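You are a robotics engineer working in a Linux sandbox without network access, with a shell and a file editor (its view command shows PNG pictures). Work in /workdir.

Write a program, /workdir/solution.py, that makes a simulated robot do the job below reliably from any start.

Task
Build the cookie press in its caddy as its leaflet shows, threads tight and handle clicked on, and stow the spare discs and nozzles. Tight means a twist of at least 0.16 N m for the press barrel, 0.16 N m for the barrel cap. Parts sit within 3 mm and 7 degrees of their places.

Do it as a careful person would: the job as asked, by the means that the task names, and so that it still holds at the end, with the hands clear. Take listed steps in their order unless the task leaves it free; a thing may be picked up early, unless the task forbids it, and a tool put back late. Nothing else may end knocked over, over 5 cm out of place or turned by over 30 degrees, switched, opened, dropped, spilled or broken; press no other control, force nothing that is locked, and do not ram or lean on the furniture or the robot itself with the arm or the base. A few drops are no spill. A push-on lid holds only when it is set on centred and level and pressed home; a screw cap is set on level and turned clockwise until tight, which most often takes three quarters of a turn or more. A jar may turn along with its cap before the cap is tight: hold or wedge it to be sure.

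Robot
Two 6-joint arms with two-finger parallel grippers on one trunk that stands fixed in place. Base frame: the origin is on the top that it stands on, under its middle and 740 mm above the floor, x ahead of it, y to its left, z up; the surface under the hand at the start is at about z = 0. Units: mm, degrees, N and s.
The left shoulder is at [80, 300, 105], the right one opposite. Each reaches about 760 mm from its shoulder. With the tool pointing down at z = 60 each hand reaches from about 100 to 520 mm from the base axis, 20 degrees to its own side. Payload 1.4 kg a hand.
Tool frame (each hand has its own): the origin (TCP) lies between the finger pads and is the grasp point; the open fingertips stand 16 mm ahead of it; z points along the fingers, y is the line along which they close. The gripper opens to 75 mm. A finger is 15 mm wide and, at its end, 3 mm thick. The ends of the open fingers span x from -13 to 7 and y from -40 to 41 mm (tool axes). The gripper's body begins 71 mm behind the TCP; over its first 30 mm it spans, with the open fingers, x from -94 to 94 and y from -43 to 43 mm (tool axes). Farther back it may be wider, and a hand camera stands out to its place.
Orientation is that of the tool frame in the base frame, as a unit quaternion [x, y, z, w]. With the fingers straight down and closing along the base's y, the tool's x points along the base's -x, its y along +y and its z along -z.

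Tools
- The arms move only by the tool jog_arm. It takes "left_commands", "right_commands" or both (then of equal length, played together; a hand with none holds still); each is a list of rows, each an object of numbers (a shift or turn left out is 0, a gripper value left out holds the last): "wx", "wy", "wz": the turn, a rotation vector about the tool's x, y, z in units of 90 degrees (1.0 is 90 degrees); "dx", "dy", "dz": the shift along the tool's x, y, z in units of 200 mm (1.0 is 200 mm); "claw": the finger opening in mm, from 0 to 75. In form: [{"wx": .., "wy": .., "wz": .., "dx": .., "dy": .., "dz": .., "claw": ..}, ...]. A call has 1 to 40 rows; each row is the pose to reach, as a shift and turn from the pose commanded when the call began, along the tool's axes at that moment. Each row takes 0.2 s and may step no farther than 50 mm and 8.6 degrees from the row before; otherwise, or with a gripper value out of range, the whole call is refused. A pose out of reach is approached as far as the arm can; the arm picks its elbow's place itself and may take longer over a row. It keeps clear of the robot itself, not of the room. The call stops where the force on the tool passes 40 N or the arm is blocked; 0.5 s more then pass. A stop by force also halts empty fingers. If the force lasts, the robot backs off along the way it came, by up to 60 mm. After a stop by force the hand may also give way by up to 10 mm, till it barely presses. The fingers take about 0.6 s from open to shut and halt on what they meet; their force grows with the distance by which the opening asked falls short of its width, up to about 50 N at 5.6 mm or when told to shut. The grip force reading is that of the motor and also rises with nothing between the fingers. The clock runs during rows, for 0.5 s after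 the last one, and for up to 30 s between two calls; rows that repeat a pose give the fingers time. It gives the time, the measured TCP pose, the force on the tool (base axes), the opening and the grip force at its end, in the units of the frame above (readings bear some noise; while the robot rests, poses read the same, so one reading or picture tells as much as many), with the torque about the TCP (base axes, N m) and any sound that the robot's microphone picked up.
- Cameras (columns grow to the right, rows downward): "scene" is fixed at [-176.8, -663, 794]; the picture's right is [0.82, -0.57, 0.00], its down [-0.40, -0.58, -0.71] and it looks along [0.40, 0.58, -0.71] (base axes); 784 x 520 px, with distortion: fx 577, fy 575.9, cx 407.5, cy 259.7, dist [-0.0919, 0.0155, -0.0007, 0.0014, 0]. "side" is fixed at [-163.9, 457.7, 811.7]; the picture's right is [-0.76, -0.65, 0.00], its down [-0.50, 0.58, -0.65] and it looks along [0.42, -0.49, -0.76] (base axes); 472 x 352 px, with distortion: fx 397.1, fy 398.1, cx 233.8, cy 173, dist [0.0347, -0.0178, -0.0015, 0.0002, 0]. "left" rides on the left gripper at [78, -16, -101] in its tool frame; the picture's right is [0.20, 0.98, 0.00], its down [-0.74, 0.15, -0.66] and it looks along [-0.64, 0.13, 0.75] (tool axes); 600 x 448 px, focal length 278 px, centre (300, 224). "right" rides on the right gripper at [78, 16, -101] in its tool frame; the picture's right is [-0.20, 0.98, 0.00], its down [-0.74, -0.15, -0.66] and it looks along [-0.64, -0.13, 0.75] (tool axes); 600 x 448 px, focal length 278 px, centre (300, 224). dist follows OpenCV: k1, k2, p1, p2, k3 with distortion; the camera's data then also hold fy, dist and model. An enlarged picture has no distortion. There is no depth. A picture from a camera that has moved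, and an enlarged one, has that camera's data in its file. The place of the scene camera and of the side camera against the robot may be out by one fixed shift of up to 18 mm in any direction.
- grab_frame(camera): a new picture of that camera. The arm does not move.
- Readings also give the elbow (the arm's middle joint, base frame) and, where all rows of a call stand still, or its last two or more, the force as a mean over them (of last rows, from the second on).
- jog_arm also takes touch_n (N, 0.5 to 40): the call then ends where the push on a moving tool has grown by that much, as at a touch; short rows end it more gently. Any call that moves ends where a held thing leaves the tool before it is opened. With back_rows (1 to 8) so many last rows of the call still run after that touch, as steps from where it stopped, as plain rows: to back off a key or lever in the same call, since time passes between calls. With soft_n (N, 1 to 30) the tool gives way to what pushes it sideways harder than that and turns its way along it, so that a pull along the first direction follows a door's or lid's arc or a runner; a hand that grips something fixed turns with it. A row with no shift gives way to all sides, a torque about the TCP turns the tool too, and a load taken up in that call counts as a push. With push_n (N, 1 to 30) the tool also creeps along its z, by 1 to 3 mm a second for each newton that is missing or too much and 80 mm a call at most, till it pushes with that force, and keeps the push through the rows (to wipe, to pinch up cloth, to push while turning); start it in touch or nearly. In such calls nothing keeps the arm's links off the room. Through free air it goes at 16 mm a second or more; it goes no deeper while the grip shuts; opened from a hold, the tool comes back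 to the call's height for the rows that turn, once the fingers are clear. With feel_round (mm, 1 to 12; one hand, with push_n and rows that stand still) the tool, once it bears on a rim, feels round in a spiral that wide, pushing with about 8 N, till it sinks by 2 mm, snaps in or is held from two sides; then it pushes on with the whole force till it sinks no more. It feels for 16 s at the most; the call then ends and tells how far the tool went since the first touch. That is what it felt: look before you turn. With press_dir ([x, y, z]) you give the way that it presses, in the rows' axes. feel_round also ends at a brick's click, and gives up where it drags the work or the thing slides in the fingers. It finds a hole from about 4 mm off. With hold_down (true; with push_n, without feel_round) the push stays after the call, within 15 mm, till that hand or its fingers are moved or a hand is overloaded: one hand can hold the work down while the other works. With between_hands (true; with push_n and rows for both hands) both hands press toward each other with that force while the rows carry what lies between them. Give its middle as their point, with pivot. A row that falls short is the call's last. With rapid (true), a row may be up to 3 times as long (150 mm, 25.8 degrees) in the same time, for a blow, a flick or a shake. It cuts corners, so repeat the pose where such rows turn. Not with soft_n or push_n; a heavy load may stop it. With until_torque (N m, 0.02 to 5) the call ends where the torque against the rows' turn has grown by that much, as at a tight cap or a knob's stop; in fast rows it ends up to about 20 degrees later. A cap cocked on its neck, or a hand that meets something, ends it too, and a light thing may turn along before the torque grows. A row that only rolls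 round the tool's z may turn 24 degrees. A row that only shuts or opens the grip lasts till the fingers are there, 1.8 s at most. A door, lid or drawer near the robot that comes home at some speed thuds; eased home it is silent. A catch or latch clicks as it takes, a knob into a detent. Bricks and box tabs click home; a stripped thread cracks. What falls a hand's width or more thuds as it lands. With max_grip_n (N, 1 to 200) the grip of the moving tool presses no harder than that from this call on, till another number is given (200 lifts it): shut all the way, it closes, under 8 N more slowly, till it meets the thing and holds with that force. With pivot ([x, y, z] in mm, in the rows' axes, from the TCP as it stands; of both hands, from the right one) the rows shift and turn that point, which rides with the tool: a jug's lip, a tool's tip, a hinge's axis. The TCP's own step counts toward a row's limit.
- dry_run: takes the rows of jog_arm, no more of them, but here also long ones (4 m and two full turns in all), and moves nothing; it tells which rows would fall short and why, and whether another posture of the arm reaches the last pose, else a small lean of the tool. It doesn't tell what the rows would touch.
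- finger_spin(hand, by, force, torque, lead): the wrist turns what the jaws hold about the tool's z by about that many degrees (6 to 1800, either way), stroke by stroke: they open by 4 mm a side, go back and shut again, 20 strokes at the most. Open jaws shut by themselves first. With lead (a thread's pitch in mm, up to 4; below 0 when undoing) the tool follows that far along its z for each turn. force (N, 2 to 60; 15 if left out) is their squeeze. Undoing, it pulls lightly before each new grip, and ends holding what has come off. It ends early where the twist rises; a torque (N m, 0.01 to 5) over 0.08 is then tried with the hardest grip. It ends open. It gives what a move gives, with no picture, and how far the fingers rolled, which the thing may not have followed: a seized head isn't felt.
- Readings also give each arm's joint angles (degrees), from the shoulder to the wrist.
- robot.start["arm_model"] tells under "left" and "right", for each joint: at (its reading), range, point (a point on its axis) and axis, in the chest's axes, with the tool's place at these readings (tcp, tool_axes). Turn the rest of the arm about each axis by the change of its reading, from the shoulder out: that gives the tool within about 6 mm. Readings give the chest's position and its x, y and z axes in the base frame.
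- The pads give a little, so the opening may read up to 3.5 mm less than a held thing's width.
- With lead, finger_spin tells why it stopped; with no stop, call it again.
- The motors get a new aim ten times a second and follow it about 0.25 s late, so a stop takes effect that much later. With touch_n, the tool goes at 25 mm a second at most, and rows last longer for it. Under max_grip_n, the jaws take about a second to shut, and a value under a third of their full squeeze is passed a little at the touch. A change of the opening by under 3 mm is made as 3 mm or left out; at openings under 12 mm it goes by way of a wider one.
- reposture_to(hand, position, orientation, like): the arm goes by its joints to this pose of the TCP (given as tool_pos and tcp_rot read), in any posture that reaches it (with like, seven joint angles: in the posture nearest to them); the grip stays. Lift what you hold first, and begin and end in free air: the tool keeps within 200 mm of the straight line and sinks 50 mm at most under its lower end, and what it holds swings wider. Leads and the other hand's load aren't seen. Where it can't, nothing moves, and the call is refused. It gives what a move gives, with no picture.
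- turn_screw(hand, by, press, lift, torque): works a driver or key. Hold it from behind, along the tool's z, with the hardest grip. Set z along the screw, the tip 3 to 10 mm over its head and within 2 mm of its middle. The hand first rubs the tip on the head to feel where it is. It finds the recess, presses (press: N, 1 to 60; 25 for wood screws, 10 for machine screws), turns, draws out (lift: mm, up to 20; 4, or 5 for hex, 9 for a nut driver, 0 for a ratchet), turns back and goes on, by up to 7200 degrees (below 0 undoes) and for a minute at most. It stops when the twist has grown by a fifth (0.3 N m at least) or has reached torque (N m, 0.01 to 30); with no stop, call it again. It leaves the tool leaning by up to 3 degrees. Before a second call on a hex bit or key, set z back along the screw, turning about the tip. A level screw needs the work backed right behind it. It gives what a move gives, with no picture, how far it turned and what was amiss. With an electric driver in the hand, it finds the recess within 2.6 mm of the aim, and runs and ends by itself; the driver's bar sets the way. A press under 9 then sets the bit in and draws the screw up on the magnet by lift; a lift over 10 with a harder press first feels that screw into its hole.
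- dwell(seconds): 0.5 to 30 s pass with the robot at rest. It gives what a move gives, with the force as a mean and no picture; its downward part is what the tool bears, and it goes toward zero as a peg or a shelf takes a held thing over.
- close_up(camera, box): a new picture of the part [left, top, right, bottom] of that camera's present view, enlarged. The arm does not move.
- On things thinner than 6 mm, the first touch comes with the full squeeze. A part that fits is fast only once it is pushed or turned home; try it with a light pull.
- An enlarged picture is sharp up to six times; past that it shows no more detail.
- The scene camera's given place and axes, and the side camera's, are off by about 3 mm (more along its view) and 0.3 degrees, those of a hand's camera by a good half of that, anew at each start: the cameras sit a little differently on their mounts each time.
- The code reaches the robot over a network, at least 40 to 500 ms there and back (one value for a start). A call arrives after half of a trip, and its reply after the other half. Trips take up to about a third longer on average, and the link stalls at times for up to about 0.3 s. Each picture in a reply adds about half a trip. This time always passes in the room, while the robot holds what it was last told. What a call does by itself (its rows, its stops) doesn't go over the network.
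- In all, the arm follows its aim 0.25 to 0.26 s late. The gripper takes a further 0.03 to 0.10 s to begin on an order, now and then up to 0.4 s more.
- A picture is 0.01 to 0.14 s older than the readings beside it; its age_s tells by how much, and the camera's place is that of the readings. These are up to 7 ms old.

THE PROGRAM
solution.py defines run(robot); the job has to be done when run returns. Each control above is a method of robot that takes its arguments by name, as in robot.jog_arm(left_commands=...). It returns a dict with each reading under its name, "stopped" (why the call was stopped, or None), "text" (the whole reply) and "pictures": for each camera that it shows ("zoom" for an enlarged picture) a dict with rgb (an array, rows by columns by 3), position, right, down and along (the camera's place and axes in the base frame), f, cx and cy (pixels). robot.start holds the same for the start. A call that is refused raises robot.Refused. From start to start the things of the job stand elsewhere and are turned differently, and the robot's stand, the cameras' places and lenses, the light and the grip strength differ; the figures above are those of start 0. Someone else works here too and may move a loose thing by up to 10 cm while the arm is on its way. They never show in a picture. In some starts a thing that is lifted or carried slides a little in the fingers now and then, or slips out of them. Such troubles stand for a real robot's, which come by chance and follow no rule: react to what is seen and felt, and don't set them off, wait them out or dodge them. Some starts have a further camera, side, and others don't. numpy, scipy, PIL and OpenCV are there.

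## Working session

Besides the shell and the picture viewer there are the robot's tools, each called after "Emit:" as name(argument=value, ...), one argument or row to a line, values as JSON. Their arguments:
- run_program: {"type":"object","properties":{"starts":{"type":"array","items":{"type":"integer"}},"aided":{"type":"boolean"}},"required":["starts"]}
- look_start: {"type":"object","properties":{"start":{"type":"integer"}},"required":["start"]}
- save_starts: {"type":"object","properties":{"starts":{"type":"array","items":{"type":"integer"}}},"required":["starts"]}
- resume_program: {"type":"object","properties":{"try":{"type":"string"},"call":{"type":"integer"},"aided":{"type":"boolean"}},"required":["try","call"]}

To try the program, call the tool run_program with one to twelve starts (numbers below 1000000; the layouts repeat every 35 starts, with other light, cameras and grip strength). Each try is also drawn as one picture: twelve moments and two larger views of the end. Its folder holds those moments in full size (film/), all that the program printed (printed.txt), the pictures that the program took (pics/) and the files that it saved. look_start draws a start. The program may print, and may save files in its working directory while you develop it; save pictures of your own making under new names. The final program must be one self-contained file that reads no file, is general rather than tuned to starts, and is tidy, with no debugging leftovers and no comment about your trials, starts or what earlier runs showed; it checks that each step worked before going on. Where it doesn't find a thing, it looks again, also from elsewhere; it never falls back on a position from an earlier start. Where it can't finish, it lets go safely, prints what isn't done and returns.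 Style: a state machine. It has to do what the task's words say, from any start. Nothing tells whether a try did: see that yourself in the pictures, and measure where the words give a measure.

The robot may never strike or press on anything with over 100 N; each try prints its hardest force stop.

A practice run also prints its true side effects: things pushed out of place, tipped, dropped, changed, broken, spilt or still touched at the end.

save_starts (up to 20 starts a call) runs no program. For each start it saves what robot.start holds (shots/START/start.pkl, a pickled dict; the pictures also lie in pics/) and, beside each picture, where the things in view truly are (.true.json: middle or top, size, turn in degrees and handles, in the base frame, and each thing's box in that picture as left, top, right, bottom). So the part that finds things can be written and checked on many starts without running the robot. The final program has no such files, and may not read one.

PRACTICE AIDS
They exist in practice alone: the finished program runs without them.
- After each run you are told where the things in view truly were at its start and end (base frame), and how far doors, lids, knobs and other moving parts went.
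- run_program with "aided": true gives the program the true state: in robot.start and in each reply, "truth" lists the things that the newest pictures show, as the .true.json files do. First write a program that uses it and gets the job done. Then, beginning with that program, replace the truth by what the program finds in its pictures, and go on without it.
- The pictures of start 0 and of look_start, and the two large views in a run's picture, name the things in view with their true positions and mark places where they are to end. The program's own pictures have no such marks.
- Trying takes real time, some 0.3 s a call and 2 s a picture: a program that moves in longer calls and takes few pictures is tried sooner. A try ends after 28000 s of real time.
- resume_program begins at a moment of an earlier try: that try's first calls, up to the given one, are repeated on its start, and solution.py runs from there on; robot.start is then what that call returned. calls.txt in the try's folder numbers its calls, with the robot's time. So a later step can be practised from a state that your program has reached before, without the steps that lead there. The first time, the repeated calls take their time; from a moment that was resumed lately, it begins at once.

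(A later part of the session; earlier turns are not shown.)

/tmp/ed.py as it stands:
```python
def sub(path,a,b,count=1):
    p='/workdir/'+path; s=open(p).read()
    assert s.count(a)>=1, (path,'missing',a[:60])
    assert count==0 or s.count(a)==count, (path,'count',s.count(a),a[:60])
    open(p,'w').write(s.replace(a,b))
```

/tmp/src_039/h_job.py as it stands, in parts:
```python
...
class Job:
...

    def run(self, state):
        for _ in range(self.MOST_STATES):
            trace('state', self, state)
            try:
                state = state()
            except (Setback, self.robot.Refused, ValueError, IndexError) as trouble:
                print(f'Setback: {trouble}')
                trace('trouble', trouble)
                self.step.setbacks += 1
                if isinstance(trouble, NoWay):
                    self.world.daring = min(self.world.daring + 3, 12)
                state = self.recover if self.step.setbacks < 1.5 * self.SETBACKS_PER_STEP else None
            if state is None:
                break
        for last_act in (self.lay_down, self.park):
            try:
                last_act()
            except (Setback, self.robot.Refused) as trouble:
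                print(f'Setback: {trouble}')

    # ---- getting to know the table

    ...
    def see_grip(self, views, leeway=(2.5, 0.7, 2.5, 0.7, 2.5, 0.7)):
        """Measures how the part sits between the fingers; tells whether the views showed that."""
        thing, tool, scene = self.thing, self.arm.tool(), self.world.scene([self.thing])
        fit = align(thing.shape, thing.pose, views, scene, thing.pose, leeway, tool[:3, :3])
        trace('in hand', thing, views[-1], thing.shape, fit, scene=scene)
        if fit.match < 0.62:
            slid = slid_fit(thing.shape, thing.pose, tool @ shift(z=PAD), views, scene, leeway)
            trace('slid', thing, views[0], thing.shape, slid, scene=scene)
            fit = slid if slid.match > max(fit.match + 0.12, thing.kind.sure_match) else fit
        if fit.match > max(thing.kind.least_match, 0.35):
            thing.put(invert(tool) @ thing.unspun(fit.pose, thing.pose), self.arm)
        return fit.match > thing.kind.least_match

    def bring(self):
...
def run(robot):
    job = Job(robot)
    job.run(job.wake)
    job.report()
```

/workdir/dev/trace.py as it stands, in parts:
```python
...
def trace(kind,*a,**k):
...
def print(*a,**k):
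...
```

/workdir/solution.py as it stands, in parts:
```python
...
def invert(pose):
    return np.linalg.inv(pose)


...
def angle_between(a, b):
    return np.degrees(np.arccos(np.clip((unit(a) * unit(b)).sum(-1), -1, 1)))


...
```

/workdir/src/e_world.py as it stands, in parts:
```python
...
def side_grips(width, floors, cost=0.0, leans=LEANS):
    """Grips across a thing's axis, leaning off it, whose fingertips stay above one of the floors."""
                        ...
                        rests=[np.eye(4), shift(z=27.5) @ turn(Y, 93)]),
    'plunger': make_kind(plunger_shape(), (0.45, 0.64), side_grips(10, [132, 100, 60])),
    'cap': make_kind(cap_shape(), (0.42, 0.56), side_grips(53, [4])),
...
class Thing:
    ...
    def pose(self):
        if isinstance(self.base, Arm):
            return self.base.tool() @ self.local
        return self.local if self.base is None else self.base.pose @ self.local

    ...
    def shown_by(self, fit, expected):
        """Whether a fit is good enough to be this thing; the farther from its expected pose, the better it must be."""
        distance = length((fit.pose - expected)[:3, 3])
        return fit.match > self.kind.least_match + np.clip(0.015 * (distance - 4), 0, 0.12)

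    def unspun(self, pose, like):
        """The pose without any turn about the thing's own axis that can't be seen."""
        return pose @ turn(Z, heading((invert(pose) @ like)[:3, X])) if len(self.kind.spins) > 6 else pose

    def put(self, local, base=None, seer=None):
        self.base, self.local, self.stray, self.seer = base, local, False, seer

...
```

```bash
cd /workdir; cat src/b_vision.py
```

```text
# ---------------------------------------------------------------- pictures and edge fitting

PAINTS = {
    'table': (180, 180, 180), 'teal': (68, 152, 155), 'green': (42, 125, 50), 'blue': (38, 85, 205),
    'yellow': (222, 190, 42), 'purple': (120, 55, 190), 'red': (190, 30, 32), 'black': (45, 45, 50),
    'slate': (125, 132, 145), 'grey': (140, 140, 140), 'white': (230, 230, 230), 'steel': (150, 150, 150),
}
PAINT_NAMES = list(PAINTS)
PAINT_RGB = np.array(list(PAINTS.values()), float)
GLOSSY = np.isin(PAINT_NAMES, ('grey', 'white', 'steel'))

Fit = namedtuple('Fit', 'pose match spread')


def tones(rgb):
    """Two hue channels and one of brightness, none of which depends on the exposure."""
    red, green, blue = np.moveaxis(rgb, -1, 0)
    total = red + green + blue + 30
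    return np.stack([(red - green) / total, 0.58 * (2 * blue - red - green) / total,
                     0.25 * np.log(total)], -1).astype(np.float32)


class View:
    """A picture and the true pose of its camera."""

    def __init__(self, picture, pose):
        self.pose, self.eye = pose, pose[:3, 3]
        self.rgb = cv2.GaussianBlur(picture['rgb'].astype(np.float32), (0, 0), 0.7)
        self.tones = tones(self.rgb)
        self.size = np.array(self.rgb.shape[1::-1])
        self.focal = np.array([picture['f'], picture.get('fy', picture['f'])])
        self.centre = np.array([picture['cx'], picture['cy']]) - 0.5
        self.distortion = np.array(picture.get('dist', np.zeros(5)), float)
        self.slopes = {}

    def move(self, by):
        self.pose = by @ self.pose
        self.eye = self.pose[:3, 3]

    def project(self, points):
        local = (points - self.eye) @ self.pose[:3, :3]
        flat = np.clip(local[..., :2] / np.maximum(local[..., 2:], 1e-3), -1.5, 1.5)
        if self.distortion.any():
            k1, k2, p1, p2, k3 = self.distortion
            x, y, r2 = flat[..., 0], flat[..., 1], (flat * flat).sum(-1)
            gain = np.maximum(1 + r2 * (k1 + r2 * (k2 + r2 * k3)), 0.7)
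            flat = np.stack([x * gain + 2 * p1 * x * y + p2 * (r2 + 2 * x * x),
                             y * gain + 2 * p2 * x * y + p1 * (r2 + 2 * y * y)], -1)
        return flat * self.focal + self.centre

    def trace(self, pose, points, tangents):
        """Where the points of an edge lie in the picture, and the edge's normals there."""
        pixels = self.project(carry(pose, points))
        return pixels, unit(self.project(carry(pose, points + 0.1 * tangents)) - pixels) @ [[0, 1], [-1, 0]]

    def rays(self, pixels):
        flat = ((np.asarray(pixels, float) - self.centre) / self.focal).reshape(-1, 1, 2)
        flat = cv2.undistortPoints(flat, np.eye(3), self.distortion)[:, 0]
        return unit(np.c_[flat, np.ones(len(flat))] @ self.pose[:3, :3].T)

    def at_height(self, pixels, height):
        rays = self.rays(pixels)
        return self.eye + rays * ((height - self.eye[2]) / np.minimum(rays[:, 2:], -0.02))

    def holds(self, pixels, border=3):
        return ((pixels > border) & (pixels < self.size - 1 - border)).all(-1)

    def scale(self, point):
        """Pixels to the millimetre at that point."""
        return self.focal[0] / max((point - self.eye) @ self.pose[:3, 2], 30)

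    def pick(self, image, pixels):
        spot = np.clip(pixels.round().astype(int), 0, self.size - 1)
        return image[spot[..., 1], spot[..., 0]]

    def slope(self, blur):
        if blur not in self.slopes:
            soft = cv2.GaussianBlur(self.tones, (0, 0), blur)
            slope = np.dstack([cv2.Sobel(soft, -1, 1, 0), cv2.Sobel(soft, -1, 0, 1)]) * (blur / 8)
            slope /= length(slope)[..., None] + 0.006
            slope[[0, -1]] = slope[:, [0, -1]] = 0
            self.slopes[blur] = slope
        return self.slopes[blur]


def peaks(scores, places, apart, count):
    """The indices of the best scores whose places lie apart."""
    left, found = np.argsort(-scores), []
    while len(left) and len(found) < count:
        found.append(left[0])
        left = left[length(places[left] - places[left[0]]) > apart]
    return found


def share(values, counted):
    return ((values * counted).sum(-1) + 0.5) / (counted.sum(-1) + 1)


def grown(mask, reach):
    return ndimage.distance_transform_edt(~mask) <= reach if mask.any() else mask


def closed(mask, reach):
    return ndimage.binary_fill_holes(~grown(~grown(mask, reach), reach))


class Shape:
    """Edges to look for, convex solids that hide them and blocks for the arms to keep off."""

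    def __init__(self):
        self.points, self.tangents, self.cones, self.solids, self.blocks = [], [], [], [], []
        self.corners = np.zeros((0, 3))

    def line(self, start, end, step=6.0):
        count = max(int(length(end - start) / step), 1)
        self.points.append(start + (end - start) * np.linspace(0, 1, count + 2)[1:-1, None])
        self.tangents.append(np.tile(unit(end - start), (count, 1)))

    def loop(self, corners, step=6.0):
        for start, end in zip(corners, np.roll(corners, 1, 0)):
            self.line(start, end, step)

    def circle(self, radius, z, x=0.0, y=0.0):
        points = polygon(radius, z, int(10 + 1.2 * radius))
        self.points.append(points + [x, y, 0])
        self.tangents.append(np.cross([0, 0, 1], points) / radius)

    def cone(self, start, end, radii, step=4.0):
        """A round body, whose outline depends on where it is seen from."""
        start, end = np.array(start, float), np.array(end, float)
        self.cones.append((start, end, radii, max(int(length(end - start) / step), 2)))

    def solid(self, corners, paint):
        middle = corners.mean(0)
        faces = np.unique(ConvexHull(corners).equations.round(4), axis=0)
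        self.solids.append((faces, middle, length(corners - middle).max(), PAINT_NAMES.index(paint)))
        self.enclose(corners)

    def enclose(self, corners):
        self.corners = np.vstack([self.corners, corners])
        self.low, self.high = self.corners.min(0), self.corners.max(0)
        self.middle, self.reach = (self.low + self.high) / 2, length(self.high - self.low) / 2

    def block(self, bottom, top, radius=0.0, half=(0.0, 0.0), at=(0.0, 0.0)):
        self.blocks.append((*at, (bottom + top) / 2, *half, (top - bottom) / 2, radius))

    def lathe(self, profile, paint, rims=None, x=0.0, y=0.0):
        """A convex turned body from its (radius, z) pairs."""
        for radius, z in profile if rims is None else [profile[i] for i in rims]:
            self.circle(radius, z, x, y)
        for (r0, z0), (r1, z1) in zip(profile, profile[1:]):
            self.cone((x, y, z0), (x, y, z1), (r0, r1))
        self.solid(np.vstack([polygon(r, z, 28) + [x, y, 0] for r, z in profile]), paint)

    def walls(self, loops, paint):
        """A closed wall whose cross section runs through the corners of the loops."""
        for i in range(len(loops[0])):
            self.solid(np.vstack([loop[[i - 1, i]] for loop in loops]), paint)

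    def include(self, other, pose):
        self.points += [carry(pose, points) for points in other.points]
        self.tangents += [tangents @ pose[:3, :3].T for tangents in other.tangents]
        self.cones += [(*carry(pose, [start, end]), radii, count) for start, end, radii, count in other.cones]
        self.solids += [(faces @ invert(pose), carry(pose, [middle])[0], radius, paint)
                        for faces, middle, radius, paint in other.solids]
        self.enclose(carry(pose, other.corners))

    def edges(self, eye):
        points, tangents = list(self.points), list(self.tangents)
        for start, end, (r0, r1), count in self.cones:
            axis = unit(end - start)
            along = (eye - start) @ axis
            out = eye - start - along * axis
            cosine = (r0 + (r1 - r0) * along / length(end - start)) / max(length(out), 1e-9)
            for side in (1, -1) if abs(cosine) < 1 else ():
                spoke = cosine * unit(out) + side * np.sqrt(1 - cosine ** 2) * np.cross(axis, unit(out))
                a, b = start + r0 * spoke, end + r1 * spoke
                points.append(a + (b - a) * np.linspace(0, 1, count + 2)[1:-1, None])
                tangents.append(np.tile(unit(b - a), (count, 1)))
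        return np.vstack(points), np.vstack(tangents)

    def distance(self, points):
        """Signed distance of points (in the shape's frame) from its blocks."""
        blocks = np.array(self.blocks)
        off = np.abs(points[..., None, :] - blocks[:, :3]) - blocks[:, 3:6]
        across = length(np.maximum(off[..., :2], 0)) + np.minimum(off[..., :2].max(-1), 0) - blocks[:, 6]
        outside = np.hypot(np.maximum(across, 0), np.maximum(off[..., 2], 0))
        return (outside + np.minimum(np.maximum(across, off[..., 2]), 0)).min(-1)


def polygon(radius, z, count, phase=0.0):
    angles = np.radians(phase + np.arange(count) * 360 / count)
    return np.c_[radius * np.cos(angles), radius * np.sin(angles), np.full(count, z)]


def hexagon(apothem, z):
    return polygon(apothem / np.cos(np.pi / 6), z, 6, 30)


def rectangle(half_x, half_y, z, x=0.0, y=0.0):
    return np.array([[-1, -1, 0], [1, -1, 0], [1, 1, 0], [-1, 1, 0]]) * [half_x, half_y, 0] + [x, y, float(z)]


def cast(scene, eye, rays):
    """How far unit rays go in a scene of (shape, pose), and the paint and light where they end."""
    far, paint, light = np.full(len(rays), np.inf), np.zeros(len(rays), int), np.ones(len(rays))
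    for shape, pose in scene:
        origin, local = (eye - pose[:3, 3]) @ pose[:3, :3], rays @ pose[:3, :3]
        to_middle = shape.middle - origin
        if not (to_middle @ to_middle - (local @ to_middle) ** 2 < shape.reach ** 2).any():
            continue
        for faces, middle, radius, coat in shape.solids:
            to_middle = middle - origin
            near = np.flatnonzero(to_middle @ to_middle - (local @ to_middle) ** 2 < radius ** 2)
            if not len(near):
                continue
            slant = local[near] @ faces[:, :3].T
            depth = -(faces[:, :3] @ origin + faces[:, 3]) / np.where(np.abs(slant) < 1e-9, 1e-9, slant)
            inward = np.where(slant <= -1e-9, depth, -1e9)
            enter, leave = inward.max(1), np.where(slant > -1e-9, depth, 1e9).min(1)
            hit = (enter > 0) & (enter < leave) & (enter < far[near])
            upward = faces[inward[hit].argmax(1), :3] @ pose[2, :3]
            near = near[hit]
            far[near], paint[near], light[near] = enter[hit], coat, 0.5 + 0.5 * np.clip(upward, 0, 1)
    return far, paint, light


def outline(shape, pose, view, scene, border=3):
    """The shape's edge points that the view should show, with their tangents and the changes of tone across them."""
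    points, tangents = shape.edges((view.eye - pose[:3, 3]) @ pose[:3, :3])
    framed = view.holds(view.project(carry(pose, points)), border)
    points, tangents = points[framed], tangents[framed]
    sights = carry(pose, points) - view.eye
    rays, depth = unit(sights), length(sights)
    step = np.maximum(1.2 / view.focal[0], 0.3 / depth)
    aside = step[:, None] * unit(np.cross(rays, tangents @ pose[:3, :3].T))
    far, paint, light = cast([(shape, pose)] + scene, view.eye, unit(np.vstack([rays - aside, rays + aside])))
    before, after = tones(PAINT_RGB[paint] * light[:, None]).reshape(2, -1, 3)
    glossy = GLOSSY[paint].reshape(2, -1).any(0)
    shown = far.reshape(2, -1).max(0) > depth * (1 - 2 * step) - 1.5
    shown &= glossy | (length(after - before) > 0.05)
    return points[shown], tangents[shown], np.where(glossy[:, None], 0, unit(after - before))[shown]


def thinned(edges, count):
    some = np.unique(np.linspace(0, len(edges[0]) - 1, count).astype(int))
    return [column[some] for column in edges]


def edge_scores(view, blur, pixels, normals, change):
    """How well the picture's slopes agree with edges at these pixels."""
    slope = view.pick(view.slope(blur), pixels)
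    across = slope[..., :3] * normals[..., :1] + slope[..., 3:] * normals[..., 1:]
    along = slope[..., 3:] * normals[..., :1] - slope[..., :3] * normals[..., 1:]
    fitting = np.where(change.any(-1), np.maximum((across * change).sum(-1), 0) ** 2, (across ** 2).sum(-1))
    return fitting - 0.5 * (along ** 2).sum(-1)


def nearest_edges(view, pixels, normals, change, width):
    """For each point the way along its normal to a fitting crisp edge, and how sure that edge is."""
    span = int(np.ceil(2.5 * width))
    across = pixels[:, None] + np.arange(-span - 5, span + 6)[:, None] * normals[:, None]
    along = (normals @ [[0, 1], [-1, 0]])[:, None]
    rgb, tone = (np.mean([cv2.remap(image, (across + k * along).astype(np.float32), None, cv2.INTER_LINEAR,
                                    borderMode=cv2.BORDER_REPLICATE) for k in (-1.5, 0, 1.5)], 0)
                 for image in (view.rgb, view.tones))
    steep = length(rgb[:, 2:] - rgb[:, :-2]) / 2
    left, mid, right = steep[:, 3:-5], steep[:, 4:-4], steep[:, 5:-3]
    crisp = np.maximum(mid - np.minimum(steep[:, :-8], steep[:, 8:]), 0)
    peak = np.clip(0.5 * (left - right) / np.minimum(left - 2 * mid + right, -1e-6), -1, 1)
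    offsets = np.arange(-span, span + 1) + peak
    agree = np.clip((unit(tone[:, 7:-3] - tone[:, 3:-7]) * change[:, None]).sum(-1), 0, 1) ** 3
    weight = ((mid >= left) & (mid > right)) * np.where(change.any(1)[:, None], agree, 1)
    weight = weight * crisp ** 2 / (crisp ** 2 + 30) * np.exp(-0.5 * (offsets / width) ** 2)
    total = weight.sum(1) + 1e-9
    return (weight * offsets).sum(1) / total, total / (total + 0.15)


def slide(shape, pose, view, scene, reach, count=1):
    """Slides the shape across the view to where its edges fit best; gives pairs of score and pose."""
    edges = outline(shape, pose, view, scene)
    if len(edges[0]) < 10:
        return [(-1.0, pose)]
    points, tangents, change = thinned(edges, 140)
    pixels, normals = view.trace(pose, points, tangents)
    scale = view.scale(carry(pose, points).mean(0))
    step = max(1.5, reach * scale / 16)
    steps = np.arange(-16, 17) * step
    moves = grid(steps, steps)
    moves = moves[length(moves) <= reach * scale + 1]
    scores = edge_scores(view, round(1.4 * step) / 2, pixels + moves[:, None], normals, change).mean(1)
    return [(scores[best], shift(*view.pose[:3, :2] @ moves[best] / scale) @ pose)
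            for best in peaks(scores, moves, 2.5 * step, count)]


def align(shape, start, views, scene, prior, leeway, axes=np.eye(3), widths=(7, 5, 3.5, 2.5, 1.7, 1.2, 1.0)):
    """Draws the shape onto its edges; leeway is how far the prior pose may be out, along and about the axes."""
    to_axes = np.kron(np.eye(2), axes.T) / np.asarray(leeway, float)[:, None]
    stiffness, pose = to_axes.T @ to_axes, start
    for width in widths:
        outlines = [(view, outline(shape, pose, view, scene)) for view in views]
        outlines = [(view, edges) for view, edges in outlines if len(edges[0])]
        if sum(len(edges[0]) for _, edges in outlines) < 12:
            return Fit(start, 0.0, invert(stiffness))
        for _ in range(3):
            normal, pull, sureness = stiffness, stiffness @ twist_between(pose, prior), []
            for view, (points, tangents, change) in outlines:
                places = carry(pose, points)
                pixels, normals = view.trace(pose, points, tangents)
                offsets, sure = nearest_edges(view, pixels, normals, change, width)
                by_shift = np.stack([((view.project(places + 0.1 * way) - pixels) * normals).sum(1) * 10
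                                     for way in np.eye(3)], 1)
                slopes = np.c_[by_shift, np.radians(np.cross(places - pose[:3, 3], by_shift))]
                weight = sure / (0.5 * width + 1.0) ** 2
                normal = normal + slopes.T @ (slopes * weight[:, None])
                pull = pull + slopes.T @ (weight * offsets)
                sureness.append(sure)
            pose = nudge(pose, np.linalg.solve(normal, pull))
    return Fit(pose, np.concatenate(sureness).mean(), invert(normal))


class Overview(View):
    """A wide view of the table, sorted into what the robot hides, what is bare and what stands out."""

    def __init__(self, picture, pose, hand, balls, radii):
        super().__init__(picture, pose)
        lattice = grid(*(np.arange(1.5, size, 4) for size in self.size[::-1]))[:, ::-1]
        self.lattice_rays = self.rays(lattice)
        along = self.lattice_rays @ (balls - self.eye).T
        on_arms = ((along > 0) & (length(balls - self.eye) ** 2 - along ** 2 < radii ** 2)).any(1)
        self.clear = ~grown(self.covered(hand) | self.spread(on_arms), 7)
        soft = cv2.GaussianBlur(self.tones, (0, 0), 0.8)
        steep = length(np.dstack([cv2.Sobel(soft, -1, 1, 0), cv2.Sobel(soft, -1, 0, 1)])) / 8
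        ground = self.at_height(lattice, 0)
        plain = self.pick(self.clear & (steep < 0.004), lattice) & (np.abs(ground[:, X] - 315) < 365)
        off = soft - np.median(self.pick(soft, lattice)[plain if plain.any() else slice(None)], 0)
        self.hues = off[..., :2]
        self.busy = self.clear & ((steep > 0.011) | (length(self.hues) > 0.07) | (off[..., 2] < -0.2))
        self.explain([])

    def spread(self, marks):
        marks = marks.reshape(-1, len(np.arange(1.5, self.size[0], 4))).astype(np.uint8)
        return cv2.resize(marks, tuple(self.size), interpolation=cv2.INTER_NEAREST) > 0

    def covered(self, scene):
        return self.spread(np.isfinite(cast(scene, self.eye, self.lattice_rays)[0]))

    def explain(self, scene):
        """Sets the known shapes apart from the strange ones."""
        self.known = grown(self.covered(scene), 6)
        self.strange = self.busy & ~self.known
        self.solid = closed(self.strange, 7) & ~self.known & self.clear

    def shows(self, pixels):
        return self.holds(pixels) & self.pick(self.clear, pixels)

    def sweep(self, shape, rest, spots, turns):
        """Tries the resting shape at each spot; gives the best score there and the pose that has it."""
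        centred = shift(*-carry(rest, [shape.middle])[0, :2]) @ rest
        away = spots - self.eye
        scores, poses = np.zeros(len(spots)), np.zeros((len(spots), 4, 4))
        bands = (9 * np.arctan2(length(away[:, :2]), self.eye[Z])).astype(int)
        for band in np.unique(bands):
            members = np.flatnonzero(bands == band)
            places = shift(*spots[members].T) @ turn(Z, heading(away[members]))
            typical = length(self.project(spots[members]) - self.centre).argmin()
            blur = np.clip(round(0.1 * shape.reach * self.scale(spots[members[typical]])) / 2, 1, 4)
            for angle in turns:
                tried = places @ (turn(Z, angle) @ centred)
                score = self.rate(shape, tried, typical, blur)
                better = score > scores[members]
                scores[members[better]], poses[members[better]] = score[better], tried[better]
        return scores, poses

    def rate(self, shape, poses, typical, blur):
        """Scores poses that look much like the typical one, by their edges and by what lies inside and outside."""
        edges = outline(shape, poses[typical], self, [], -1e6)
        if len(edges[0]) < 10:
            return np.zeros(len(poses))
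        points, tangents, change = thinned(edges, 44)
        pixels, normals = self.trace(poses, points, tangents)
        shown = self.shows(pixels) & ~self.pick(self.known, pixels)
        sharp = (edge_scores(self, blur, pixels, normals, change) * shown).sum(1) / np.maximum(shown.sum(1), 1)
        gap = 5 + 11 * self.scale(poses[typical, :3, 3])
        around = np.concatenate([pixels - gap * normals, pixels + gap * normals], 1)
        apart = length(around[typical, :, None] - pixels[typical]).min(1) > 0.9 * gap
        around = around[:, apart & np.isinf(cast([(shape, poses[typical])], self.eye, self.rays(around[typical]))[0])]
        within = pixels + np.resize([0.1, 0.3, 0.6], len(points))[:, None] * (pixels.mean(1, keepdims=True) - pixels)
        hues = tones(PAINT_RGB[cast([(shape, poses[typical])], self.eye, self.rays(within[typical]))[1]])[:, :2]
        alike = np.exp(-(length(self.pick(self.hues, within) - hues) / (0.12 + 0.7 * length(hues))) ** 2)
        return ((sharp + 0.2) * np.minimum(shown.mean(1) / 0.8, 1) * share(alike, shown)
                * share(self.pick(self.solid, within), shown) ** 2
                * share(~self.pick(self.solid, around), self.shows(around)) ** 3)
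```

```bash
cd /workdir; cp -r src /tmp/src_043; cat > /tmp/e.py <<'EOF'
exec(open('/tmp/ed.py').read())
sub('src/h_job.py',"""            fit = slid if slid.match > max(fit.match + 0.12, thing.kind.sure_match) else fit
        if fit.match > max(thing.kind.least_match, 0.35):
            thing.put(invert(tool) @ thing.unspun(fit.pose, thing.pose), self.arm)
        return fit.match > thing.kind.least_match
""","""            fit = slid if slid.match > max(fit.match + 0.12, 0.63) else fit
        tilted = angle_between(fit.pose[:3, Z], thing.pose[:3, Z]) > 4
        seen = thing.shown_by(fit, thing.pose) and (fit.match > 0.45 or not tilted)
        if seen and fit.match > 0.35:
            thing.put(invert(tool) @ thing.unspun(fit.pose, thing.pose), self.arm)
        return seen
""")
sub('src/e_world.py',"side_grips(10, [132, 100, 60])","side_grips(10, [122, 132, 100, 60])")
sub('src/h_job.py',"""    def run(self, state):
        for _ in range(self.MOST_STATES):
            trace('state', self, state)
            try:
                state = state()
            except (Setback, self.robot.Refused, ValueError, IndexError) as trouble:
""","""    def run(self, state):
        troubles = (Setback, self.robot.Refused, ValueError, IndexError, TypeError)
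        for _ in range(self.MOST_STATES):
            trace('state', self, state)
            try:
                state = state()
            except troubles as trouble:
""")
sub('src/h_job.py',"""            except (Setback, self.robot.Refused) as trouble:
                print(f'Setback: {trouble}')

    # ---- getting""","""            except troubles as trouble:
                print(f'Setback: {trouble}')

    # ---- getting""")
EOF
python /tmp/e.py; dev/mk.sh ck.py trace.py; python -c "import ast;ast.parse(open('solution.py').read())"; cat dev/slides.py | head -30; cat dev/lg.sh; df -h /workdir | tail -1; du -sh runs
```

```text
import re,glob,sys,numpy as np,collections
M=collections.defaultdict(list); n=0
for f in sorted(glob.glob('/workdir/runs/0*/log.txt')):
    run=f.split('/')[-2]
    if run[:3]<sys.argv[1]: continue
    fresh=False
    for l in open(f):
        if re.match(r'\d+\s+grasp \d',l): fresh=True
        if 'left the' in l or 'thud' in l: print(run,l.strip()[:150])
        m=re.search(r'\[(\d+)\] in hand (\w+) m=([\d.]+) moved \[(.*?)\] err \[(.*?)\] tilt (\d+)',l)
        if m and fresh:
            fresh=False; n+=1; mv=np.array(m[4].split(),float); e=np.array(m[5].split(),float); d=mv[:3]-e
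            M[m[2]].append(float(m[3]))
            if np.linalg.norm(d[:2])>4.5 or abs(d[2])>6 or np.abs(mv[3:]).max()>3 or min(abs(int(m[6])-k) for k in(0,90,180))>4: print(run,m[1],m[2],m[3],'true slide',d.round(1),'rot',mv[3:],'tilt',m[6])
print(n)
for k,v in M.items(): print(k,np.sort(v))
#!/bin/bash
# lg.sh run from to [width] : compact log
grep -v -E 'spot|calibrate|CHECKP|== (choose|release|grasp|check|insert|bring|approach|recover|stroke|swing_back|start_screwing|fasten)|refit caddy m=0.[5-9]' /workdir/runs/$1/log.txt | awk -v f=${2:-0} -v t=${3:-99999} '$1>=f && $1<=t' | sed 's/  */ /g; s/\[ /[/g; s/ t=[^ ]* real=[0-9]*//; s/-0\.\([] ]\)/0\1/g; s/\.\([] ]\)/\1/g; s/Setback: //' | uniq | cut -c1-${4:-140}
/dev/vda        252G  9.4G   72G  12% /
7.8G	runs
```

Emit:
run_program(
  starts=[849247,748483,33960,964471,534707,890623,286314,744990],
  aided=true,
)

```text
start 849247: the program ran to its end; ended at 1421 s after 624 calls; force stops 0; side effects: none; picture: runs/044_start849247/film.png
truly, at the start (base frame, mm): cookie press caddy middle [267.0, -21.0, 14.0], turned 31.0 degrees; six-sided foot ring middle [293.0, -375.0, 14.0], turned -75.0 degrees; red pattern disc middle [223.0, 208.0, 18.0], turned -86.0 degrees; green pattern disc middle [320.0, 184.0, 26.0], turned -86.0 degrees; blue pattern disc middle [270.0, 240.0, 26.0], turned -86.0 degrees; yellow pattern disc middle [275.0, 181.0, 26.0], turned -86.0 degrees; purple pattern disc middle [315.0, 244.0, 26.0], turned -86.0 degrees; plunger middle [173.0, -188.0, 80.0], turned 54.0 degrees; icing nozzle middle [-14.0, 204.0, 20.0], turned 95.0 degrees; icing nozzle middle [412.0, 315.0, 20.0], turned 102.0 degrees; icing nozzle middle [392.0, 193.0, 20.0], turned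 -92.0 degrees; icing nozzle middle [130.0, 366.0, 20.0], turned -156.0 degrees; press barrel middle [447.0, -436.0, 25.0], turned 2.0 degrees; barrel cap middle [187.0, -371.0, 9.0], turned -25.0 degrees; plunger handle middle [343.0, -272.0, 14.0], turned 71.0 degrees; disc drainer middle [268.0, 212.0, 10.0], turned -86.0 degrees
truly, at the end (base frame, mm): cookie press caddy middle [267.0, -21.0, 14.0], turned 31.0 degrees; six-sided foot ring middle [267.0, -21.0, 28.0], turned -30.0 degrees; red pattern disc middle [267.0, -22.0, 41.0], turned -111.0 degrees; green pattern disc middle [154.0, -62.0, 34.0], turned 31.0 degrees; blue pattern disc middle [198.0, -34.0, 34.0], turned -149.0 degrees; yellow pattern disc middle [175.0, -100.0, 34.0], turned 32.0 degrees; purple pattern disc middle [221.0, -71.0, 34.0], turned -149.0 degrees; plunger middle [267.0, -22.0, 123.0], turned 79.0 degrees; icing nozzle middle [376.0, 18.0, 34.0], turned 126.0 degrees; icing nozzle middle [335.0, -6.0, 34.0], turned -32.0 degrees; icing nozzle middle [312.0, 33.0, 34.0], turned -165.0 degrees; icing nozzle middle [353.0, 57.0, 34.0], turned 79.0 degrees; press barrel middle [267.0, -21.0, 95.0], turned -161.0 degrees; barrel cap middle [267.0, -21.0, 155.0], turned -31.0 degrees; plunger handle middle [267.0, -22.0, 205.0], turned 114.0 degrees; disc drainer middle [267.0, 212.0, 10.0], turned -86.0 degrees
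Setback: the nozzle part is not where it was
The press is built and the spare parts are stowed.

start 748483: the program ran to its end; ended at 1253 s after 568 calls; force stops 0; side effects: none; picture: runs/044_start748483/film.png
truly, at the start (base frame, mm): cookie press caddy middle [280.0, -318.0, 14.0], turned 169.0 degrees; six-sided foot ring middle [562.0, -645.0, 14.0], turned -40.0 degrees; red pattern disc middle [283.0, -57.0, 18.0], turned -91.0 degrees; green pattern disc middle [378.0, -90.0, 26.0], turned -91.0 degrees; blue pattern disc middle [334.0, -29.0, 26.0], turned -91.0 degrees; yellow pattern disc middle [333.0, -89.0, 26.0], turned -91.0 degrees; purple pattern disc middle [379.0, -30.0, 26.0], turned -91.0 degrees; plunger middle [282.0, -639.0, 80.0], turned -81.0 degrees; icing nozzle middle [195.0, -91.0, 20.0], turned -51.0 degrees; icing nozzle middle [56.0, -100.0, 20.0], turned 2.0 degrees; icing nozzle middle [158.0, 126.0, 20.0], turned -118.0 degrees; icing nozzle middle [210.0, 32.0, 20.0], turned -74.0 degrees; press barrel middle [101.0, -514.0, 25.0], turned 120.0 degrees; barrel cap middle [375.0, -530.0, 9.0], turned -123.0 degrees; plunger handle middle [294.0, -476.0, 14.0], turned -91.0 degrees; square post middle [370.0, 270.0, 93.0], turned -90.0 degrees
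truly, at the end (base frame, mm): cookie press caddy middle [280.0, -318.0, 14.0], turned 169.0 degrees; six-sided foot ring middle [280.0, -318.0, 28.0], turned -72.0 degrees; red pattern disc middle [280.0, -317.0, 41.0], turned -146.0 degrees; green pattern disc middle [390.0, -362.0, 34.0], turned 170.0 degrees; blue pattern disc middle [337.0, -352.0, 34.0], turned 169.0 degrees; yellow pattern disc middle [401.0, -319.0, 34.0], turned 171.0 degrees; purple pattern disc middle [348.0, -311.0, 34.0], turned 169.0 degrees; plunger middle [280.0, -317.0, 123.0], turned -34.0 degrees; icing nozzle middle [211.0, -329.0, 34.0], turned -147.0 degrees; icing nozzle middle [220.0, -284.0, 34.0], turned 138.0 degrees; icing nozzle middle [172.0, -274.0, 34.0], turned -37.0 degrees; icing nozzle middle [163.0, -320.0, 34.0], turned 159.0 degrees; press barrel middle [280.0, -318.0, 95.0], turned 136.0 degrees; barrel cap middle [280.0, -318.0, 155.0], turned -100.0 degrees; plunger handle middle [280.0, -317.0, 205.0], turned -62.0 degrees; square post middle [370.0, 270.0, 93.0], turned -90.0 degrees
Setback: the fingers did not get round the purple part
Setback: the nozzle part is not where it was
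The press is built and the spare parts are stowed.

start 33960: the program ran to its end; ended at 1415 s after 603 calls; force stops 0; side effects: none; picture: runs/044_start33960/film.png
truly, at the start (base frame, mm): cookie press caddy middle [154.0, -16.0, 14.0], turned -91.0 degrees; six-sided foot ring middle [375.0, -161.0, 14.0], turned -122.0 degrees; red pattern disc middle [281.0, 214.0, 18.0], turned -96.0 degrees; green pattern disc middle [372.0, 172.0, 26.0], turned -96.0 degrees; blue pattern disc middle [334.0, 237.0, 26.0], turned -96.0 degrees; yellow pattern disc middle [327.0, 177.0, 26.0], turned -96.0 degrees; purple pattern disc middle [378.0, 232.0, 26.0], turned -96.0 degrees; plunger middle [148.0, -213.0, 80.0], turned 78.0 degrees; icing nozzle middle [11.0, 73.0, 20.0], turned 89.0 degrees; icing nozzle middle [254.0, 343.0, 20.0], turned -15.0 degrees; icing nozzle middle [401.0, -21.0, 20.0], turned 30.0 degrees; icing nozzle middle [185.0, 318.0, 20.0], turned 50.0 degrees; press barrel middle [198.0, -347.0, 25.0], turned -42.0 degrees; barrel cap middle [318.0, -46.0, 9.0], turned -65.0 degrees; plunger handle middle [323.0, -244.0, 14.0], turned 166.0 degrees; disc drainer middle [326.0, 209.0, 10.0], turned -96.0 degrees
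truly, at the end (base frame, mm): cookie press caddy middle [154.0, -16.0, 14.0], turned -91.0 degrees; six-sided foot ring middle [154.0, -15.0, 28.0], turned -92.0 degrees; red pattern disc middle [154.0, -16.0, 41.0], turned -156.0 degrees; green pattern disc middle [179.0, 101.0, 34.0], turned -91.0 degrees; blue pattern disc middle [178.0, 46.0, 34.0], turned -91.0 degrees; yellow pattern disc middle [135.0, 102.0, 34.0], turned -90.0 degrees; purple pattern disc middle [136.0, 50.0, 34.0], turned 90.0 degrees; plunger middle [153.0, -15.0, 123.0], turned 91.0 degrees; icing nozzle middle [176.0, -83.0, 34.0], turned 122.0 degrees; icing nozzle middle [175.0, -130.0, 34.0], turned 22.0 degrees; icing nozzle middle [129.0, -129.0, 34.0], turned -42.0 degrees; icing nozzle middle [130.0, -81.0, 34.0], turned 41.0 degrees; press barrel middle [154.0, -15.0, 95.0], turned -106.0 degrees; barrel cap middle [154.0, -15.0, 155.0], turned -44.0 degrees; plunger handle middle [153.0, -15.0, 205.0], turned -142.0 degrees; disc drainer middle [325.0, 209.0, 10.0], turned -96.0 degrees
Setback: there is no way to take the nozzle part to its place
The press is built and the spare parts are stowed.

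start 964471: the program ran to its end; ended at 1261 s after 614 calls; force stops 0; side effects: none; picture: runs/044_start964471/film.png
truly, at the start (base frame, mm): cookie press caddy middle [311.0, -266.0, 14.0], turned -84.0 degrees; six-sided foot ring middle [103.0, -479.0, 14.0], turned 133.0 degrees; red pattern disc middle [279.0, 105.0, 18.0], turned -115.0 degrees; green pattern disc middle [352.0, 37.0, 26.0], turned -115.0 degrees; blue pattern disc middle [336.0, 110.0, 26.0], turned -115.0 degrees; yellow pattern disc middle [311.0, 56.0, 26.0], turned -115.0 degrees; purple pattern disc middle [377.0, 91.0, 26.0], turned -115.0 degrees; plunger middle [385.0, -593.0, 80.0], turned 120.0 degrees; icing nozzle middle [156.0, -192.0, 20.0], turned -134.0 degrees; icing nozzle middle [112.0, 14.0, 20.0], turned 20.0 degrees; icing nozzle middle [447.0, -7.0, 20.0], turned -35.0 degrees; icing nozzle middle [287.0, -49.0, 20.0], turned -111.0 degrees; press barrel middle [468.0, -324.0, 25.0], turned 64.0 degrees; barrel cap middle [159.0, -306.0, 9.0], turned -43.0 degrees; plunger handle middle [269.0, -618.0, 14.0], turned 116.0 degrees; square post middle [370.0, 370.0, 93.0], turned -90.0 degrees
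truly, at the end (base frame, mm): cookie press caddy middle [311.0, -266.0, 14.0], turned -84.0 degrees; six-sided foot ring middle [311.0, -266.0, 28.0], turned -145.0 degrees; red pattern disc middle [311.0, -266.0, 41.0], turned 171.0 degrees; green pattern disc middle [322.0, -146.0, 34.0], turned -84.0 degrees; blue pattern disc middle [329.0, -202.0, 34.0], turned -84.0 degrees; yellow pattern disc middle [279.0, -152.0, 34.0], turned -84.0 degrees; purple pattern disc middle [285.0, -206.0, 34.0], turned -84.0 degrees; plunger middle [311.0, -265.0, 123.0], turned 175.0 degrees; icing nozzle middle [342.0, -330.0, 34.0], turned -147.0 degrees; icing nozzle middle [300.0, -382.0, 34.0], turned -63.0 degrees; icing nozzle middle [346.0, -377.0, 34.0], turned -101.0 degrees; icing nozzle middle [296.0, -334.0, 34.0], turned -168.0 degrees; press barrel middle [311.0, -266.0, 95.0], turned -178.0 degrees; barrel cap middle [311.0, -266.0, 155.0], turned 15.0 degrees; plunger handle middle [311.0, -265.0, 205.0], turned -152.0 degrees; square post middle [370.0, 370.0, 93.0], turned -90.0 degrees
The press is built and the spare parts are stowed.

start 534707: the program ran to its end; ended at 1264 s after 623 calls; force stops 0; side effects: none; picture: runs/044_start534707/film.png
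truly, at the start (base frame, mm): cookie press caddy middle [313.0, 37.0, 14.0], turned -88.0 degrees; six-sided foot ring middle [105.0, 23.0, 14.0], turned 115.0 degrees; red pattern disc middle [283.0, 286.0, 18.0], turned -85.0 degrees; green pattern disc middle [380.0, 263.0, 26.0], turned -85.0 degrees; blue pattern disc middle [330.0, 319.0, 26.0], turned -85.0 degrees; yellow pattern disc middle [335.0, 259.0, 26.0], turned -85.0 degrees; purple pattern disc middle [375.0, 323.0, 26.0], turned -85.0 degrees; plunger middle [501.0, -315.0, 80.0], turned -116.0 degrees; icing nozzle middle [516.0, 452.0, 20.0], turned -81.0 degrees; icing nozzle middle [456.0, 257.0, 20.0], turned -173.0 degrees; icing nozzle middle [455.0, 329.0, 20.0], turned 36.0 degrees; icing nozzle middle [193.0, 98.0, 20.0], turned 5.0 degrees; press barrel middle [354.0, -203.0, 25.0], turned 143.0 degrees; barrel cap middle [106.0, -167.0, 9.0], turned 179.0 degrees; plunger handle middle [387.0, -334.0, 14.0], turned 82.0 degrees; disc drainer middle [327.0, 290.0, 10.0], turned -85.0 degrees
truly, at the end (base frame, mm): cookie press caddy middle [313.0, 36.0, 14.0], turned -88.0 degrees; six-sided foot ring middle [313.0, 36.0, 28.0], turned 30.0 degrees; red pattern disc middle [314.0, 36.0, 41.0], turned -155.0 degrees; green pattern disc middle [335.0, 156.0, 34.0], turned 92.0 degrees; blue pattern disc middle [336.0, 100.0, 34.0], turned -89.0 degrees; yellow pattern disc middle [289.0, 152.0, 34.0], turned -88.0 degrees; purple pattern disc middle [292.0, 101.0, 34.0], turned 92.0 degrees; plunger middle [313.0, 36.0, 123.0], turned -67.0 degrees; icing nozzle middle [294.0, -78.0, 34.0], turned 150.0 degrees; icing nozzle middle [293.0, -31.0, 34.0], turned 131.0 degrees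; icing nozzle middle [341.0, -77.0, 34.0], turned -34.0 degrees; icing nozzle middle [339.0, -29.0, 34.0], turned -52.0 degrees; press barrel middle [313.0, 36.0, 95.0], turned 60.0 degrees; barrel cap middle [313.0, 36.0, 155.0], turned -101.0 degrees; plunger handle middle [313.0, 36.0, 205.0], turned 149.0 degrees; disc drainer middle [327.0, 290.0, 10.0], turned -85.0 degrees
Setback: the nozzle part is not where it was
Setback: the left arm was stopped
The press is built and the spare parts are stowed.

start 890623: the program ran to its end; ended at 1082 s after 597 calls; force stops 0; side effects: none; picture: runs/044_start890623/film.png
truly, at the start (base frame, mm): cookie press caddy middle [267.0, 2.0, 14.0], turned -88.0 degrees; six-sided foot ring middle [375.0, -401.0, 14.0], turned 161.0 degrees; red pattern disc middle [336.0, 263.0, 18.0], turned -94.0 degrees; green pattern disc middle [429.0, 225.0, 26.0], turned -94.0 degrees; blue pattern disc middle [388.0, 288.0, 26.0], turned -94.0 degrees; yellow pattern disc middle [384.0, 228.0, 26.0], turned -94.0 degrees; purple pattern disc middle [433.0, 285.0, 26.0], turned -94.0 degrees; plunger middle [80.0, -56.0, 80.0], turned -64.0 degrees; icing nozzle middle [121.0, 53.0, 20.0], turned 62.0 degrees; icing nozzle middle [384.0, 155.0, 20.0], turned 156.0 degrees; icing nozzle middle [136.0, -33.0, 20.0], turned -55.0 degrees; icing nozzle middle [381.0, 24.0, 20.0], turned -71.0 degrees; press barrel middle [359.0, -203.0, 25.0], turned -176.0 degrees; barrel cap middle [186.0, -322.0, 9.0], turned 60.0 degrees; plunger handle middle [234.0, -234.0, 14.0], turned -105.0 degrees; disc drainer middle [381.0, 260.0, 10.0], turned -94.0 degrees
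truly, at the end (base frame, mm): cookie press caddy middle [267.0, 2.0, 14.0], turned -88.0 degrees; six-sided foot ring middle [267.0, 2.0, 28.0], turned -150.0 degrees; red pattern disc middle [267.0, 2.0, 41.0], turned -159.0 degrees; green pattern disc middle [289.0, 120.0, 34.0], turned 92.0 degrees; blue pattern disc middle [289.0, 67.0, 34.0], turned 91.0 degrees; yellow pattern disc middle [245.0, 120.0, 34.0], turned 92.0 degrees; purple pattern disc middle [246.0, 67.0, 34.0], turned 92.0 degrees; plunger middle [267.0, 2.0, 123.0], turned -31.0 degrees; icing nozzle middle [295.0, -111.0, 34.0], turned 41.0 degrees; icing nozzle middle [248.0, -113.0, 34.0], turned 11.0 degrees; icing nozzle middle [248.0, -64.0, 34.0], turned -62.0 degrees; icing nozzle middle [294.0, -63.0, 34.0], turned 18.0 degrees; press barrel middle [267.0, 2.0, 95.0], turned -147.0 degrees; barrel cap middle [267.0, 2.0, 155.0], turned 169.0 degrees; plunger handle middle [267.0, 2.0, 205.0], turned -127.0 degrees; disc drainer middle [381.0, 260.0, 10.0], turned -94.0 degrees
The press is built and the spare parts are stowed.

start 286314: the program ran to its end; ended at 1094 s after 563 calls; force stops 0; side effects: none; picture: runs/044_start286314/film.png
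truly, at the start (base frame, mm): cookie press caddy middle [300.0, -20.0, 14.0], turned -90.0 degrees; six-sided foot ring middle [420.0, -349.0, 14.0], turned -157.0 degrees; red pattern disc middle [361.0, 239.0, 18.0], turned -77.0 degrees; green pattern disc middle [461.0, 229.0, 26.0], turned -77.0 degrees; blue pattern disc middle [403.0, 278.0, 26.0], turned -77.0 degrees; yellow pattern disc middle [417.0, 219.0, 26.0], turned -77.0 degrees; purple pattern disc middle [447.0, 288.0, 26.0], turned -77.0 degrees; plunger middle [307.0, -342.0, 80.0], turned 3.0 degrees; icing nozzle middle [287.0, 310.0, 20.0], turned -41.0 degrees; icing nozzle middle [149.0, 39.0, 20.0], turned -14.0 degrees; icing nozzle middle [106.0, 426.0, 20.0], turned 176.0 degrees; press barrel middle [444.0, -220.0, 25.0], turned -126.0 degrees; barrel cap middle [192.0, -77.0, 9.0], turned 173.0 degrees; plunger handle middle [308.0, -228.0, 14.0], turned 62.0 degrees; disc drainer middle [405.0, 249.0, 10.0], turned -77.0 degrees; drilled rail middle [350.0, 490.0, 12.0], turned 0.0 degrees
truly, at the end (base frame, mm): cookie press caddy middle [300.0, -20.0, 14.0], turned -90.0 degrees; six-sided foot ring middle [300.0, -20.0, 28.0], turned -151.0 degrees; red pattern disc middle [300.0, -20.0, 41.0], turned -75.0 degrees; green pattern disc middle [324.0, 100.0, 34.0], turned -90.0 degrees; blue pattern disc middle [325.0, 46.0, 34.0], turned 91.0 degrees; yellow pattern disc middle [279.0, 97.0, 34.0], turned -89.0 degrees; purple pattern disc middle [279.0, 43.0, 34.0], turned -89.0 degrees; plunger middle [300.0, -20.0, 123.0], turned 59.0 degrees; icing nozzle middle [324.0, -134.0, 34.0], turned -94.0 degrees; icing nozzle middle [278.0, -86.0, 34.0], turned -33.0 degrees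; icing nozzle middle [278.0, -134.0, 34.0], turned -82.0 degrees; press barrel middle [300.0, -20.0, 95.0], turned 170.0 degrees; barrel cap middle [300.0, -20.0, 155.0], turned -177.0 degrees; plunger handle middle [300.0, -20.0, 205.0], turned 88.0 degrees; disc drainer middle [404.0, 249.0, 10.0], turned -77.0 degrees; drilled rail middle [350.0, 490.0, 12.0], turned 0.0 degrees
The press is built and the spare parts are stowed.

start 744990: the program ran to its end; ended at 1146 s after 614 calls; force stops 0; side effects: none; picture: runs/044_start744990/film.png
truly, at the start (base frame, mm): cookie press caddy middle [300.0, -120.0, 14.0], turned -90.0 degrees; six-sided foot ring middle [238.0, -418.0, 14.0], turned 113.0 degrees; red pattern disc middle [345.0, 158.0, 18.0], turned -77.0 degrees; green pattern disc middle [445.0, 150.0, 26.0], turned -77.0 degrees; blue pattern disc middle [387.0, 197.0, 26.0], turned -77.0 degrees; yellow pattern disc middle [401.0, 139.0, 26.0], turned -77.0 degrees; purple pattern disc middle [431.0, 208.0, 26.0], turned -77.0 degrees; plunger middle [139.0, -432.0, 80.0], turned -32.0 degrees; icing nozzle middle [260.0, 236.0, 20.0], turned 83.0 degrees; icing nozzle middle [214.0, -118.0, 20.0], turned -74.0 degrees; icing nozzle middle [95.0, 97.0, 20.0], turned -78.0 degrees; icing nozzle middle [367.0, 318.0, 20.0], turned -133.0 degrees; press barrel middle [427.0, -45.0, 25.0], turned -99.0 degrees; barrel cap middle [411.0, -247.0, 9.0], turned 65.0 degrees; plunger handle middle [125.0, -113.0, 14.0], turned 173.0 degrees; drilled rail middle [350.0, 390.0, 12.0], turned 0.0 degrees
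truly, at the end (base frame, mm): cookie press caddy middle [300.0, -120.0, 14.0], turned -90.0 degrees; six-sided foot ring middle [300.0, -120.0, 28.0], turned 29.0 degrees; red pattern disc middle [300.0, -120.0, 41.0], turned -103.0 degrees; green pattern disc middle [323.0, -2.0, 34.0], turned -89.0 degrees; blue pattern disc middle [324.0, -57.0, 34.0], turned -90.0 degrees; yellow pattern disc middle [279.0, -3.0, 34.0], turned -89.0 degrees; purple pattern disc middle [281.0, -57.0, 34.0], turned 91.0 degrees; plunger middle [299.0, -120.0, 123.0], turned 92.0 degrees; icing nozzle middle [324.0, -234.0, 34.0], turned 3.0 degrees; icing nozzle middle [325.0, -186.0, 34.0], turned -104.0 degrees; icing nozzle middle [278.0, -186.0, 34.0], turned -146.0 degrees; icing nozzle middle [278.0, -234.0, 34.0], turned -130.0 degrees; press barrel middle [300.0, -120.0, 95.0], turned -100.0 degrees; barrel cap middle [300.0, -120.0, 155.0], turned 94.0 degrees; plunger handle middle [299.0, -120.0, 205.0], turned -164.0 degrees; square post middle [370.0, 470.0, 93.0], turned -90.0 degrees
Setback: there is no way to take the nozzle part to its place
The press is built and the spare parts are stowed.
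```

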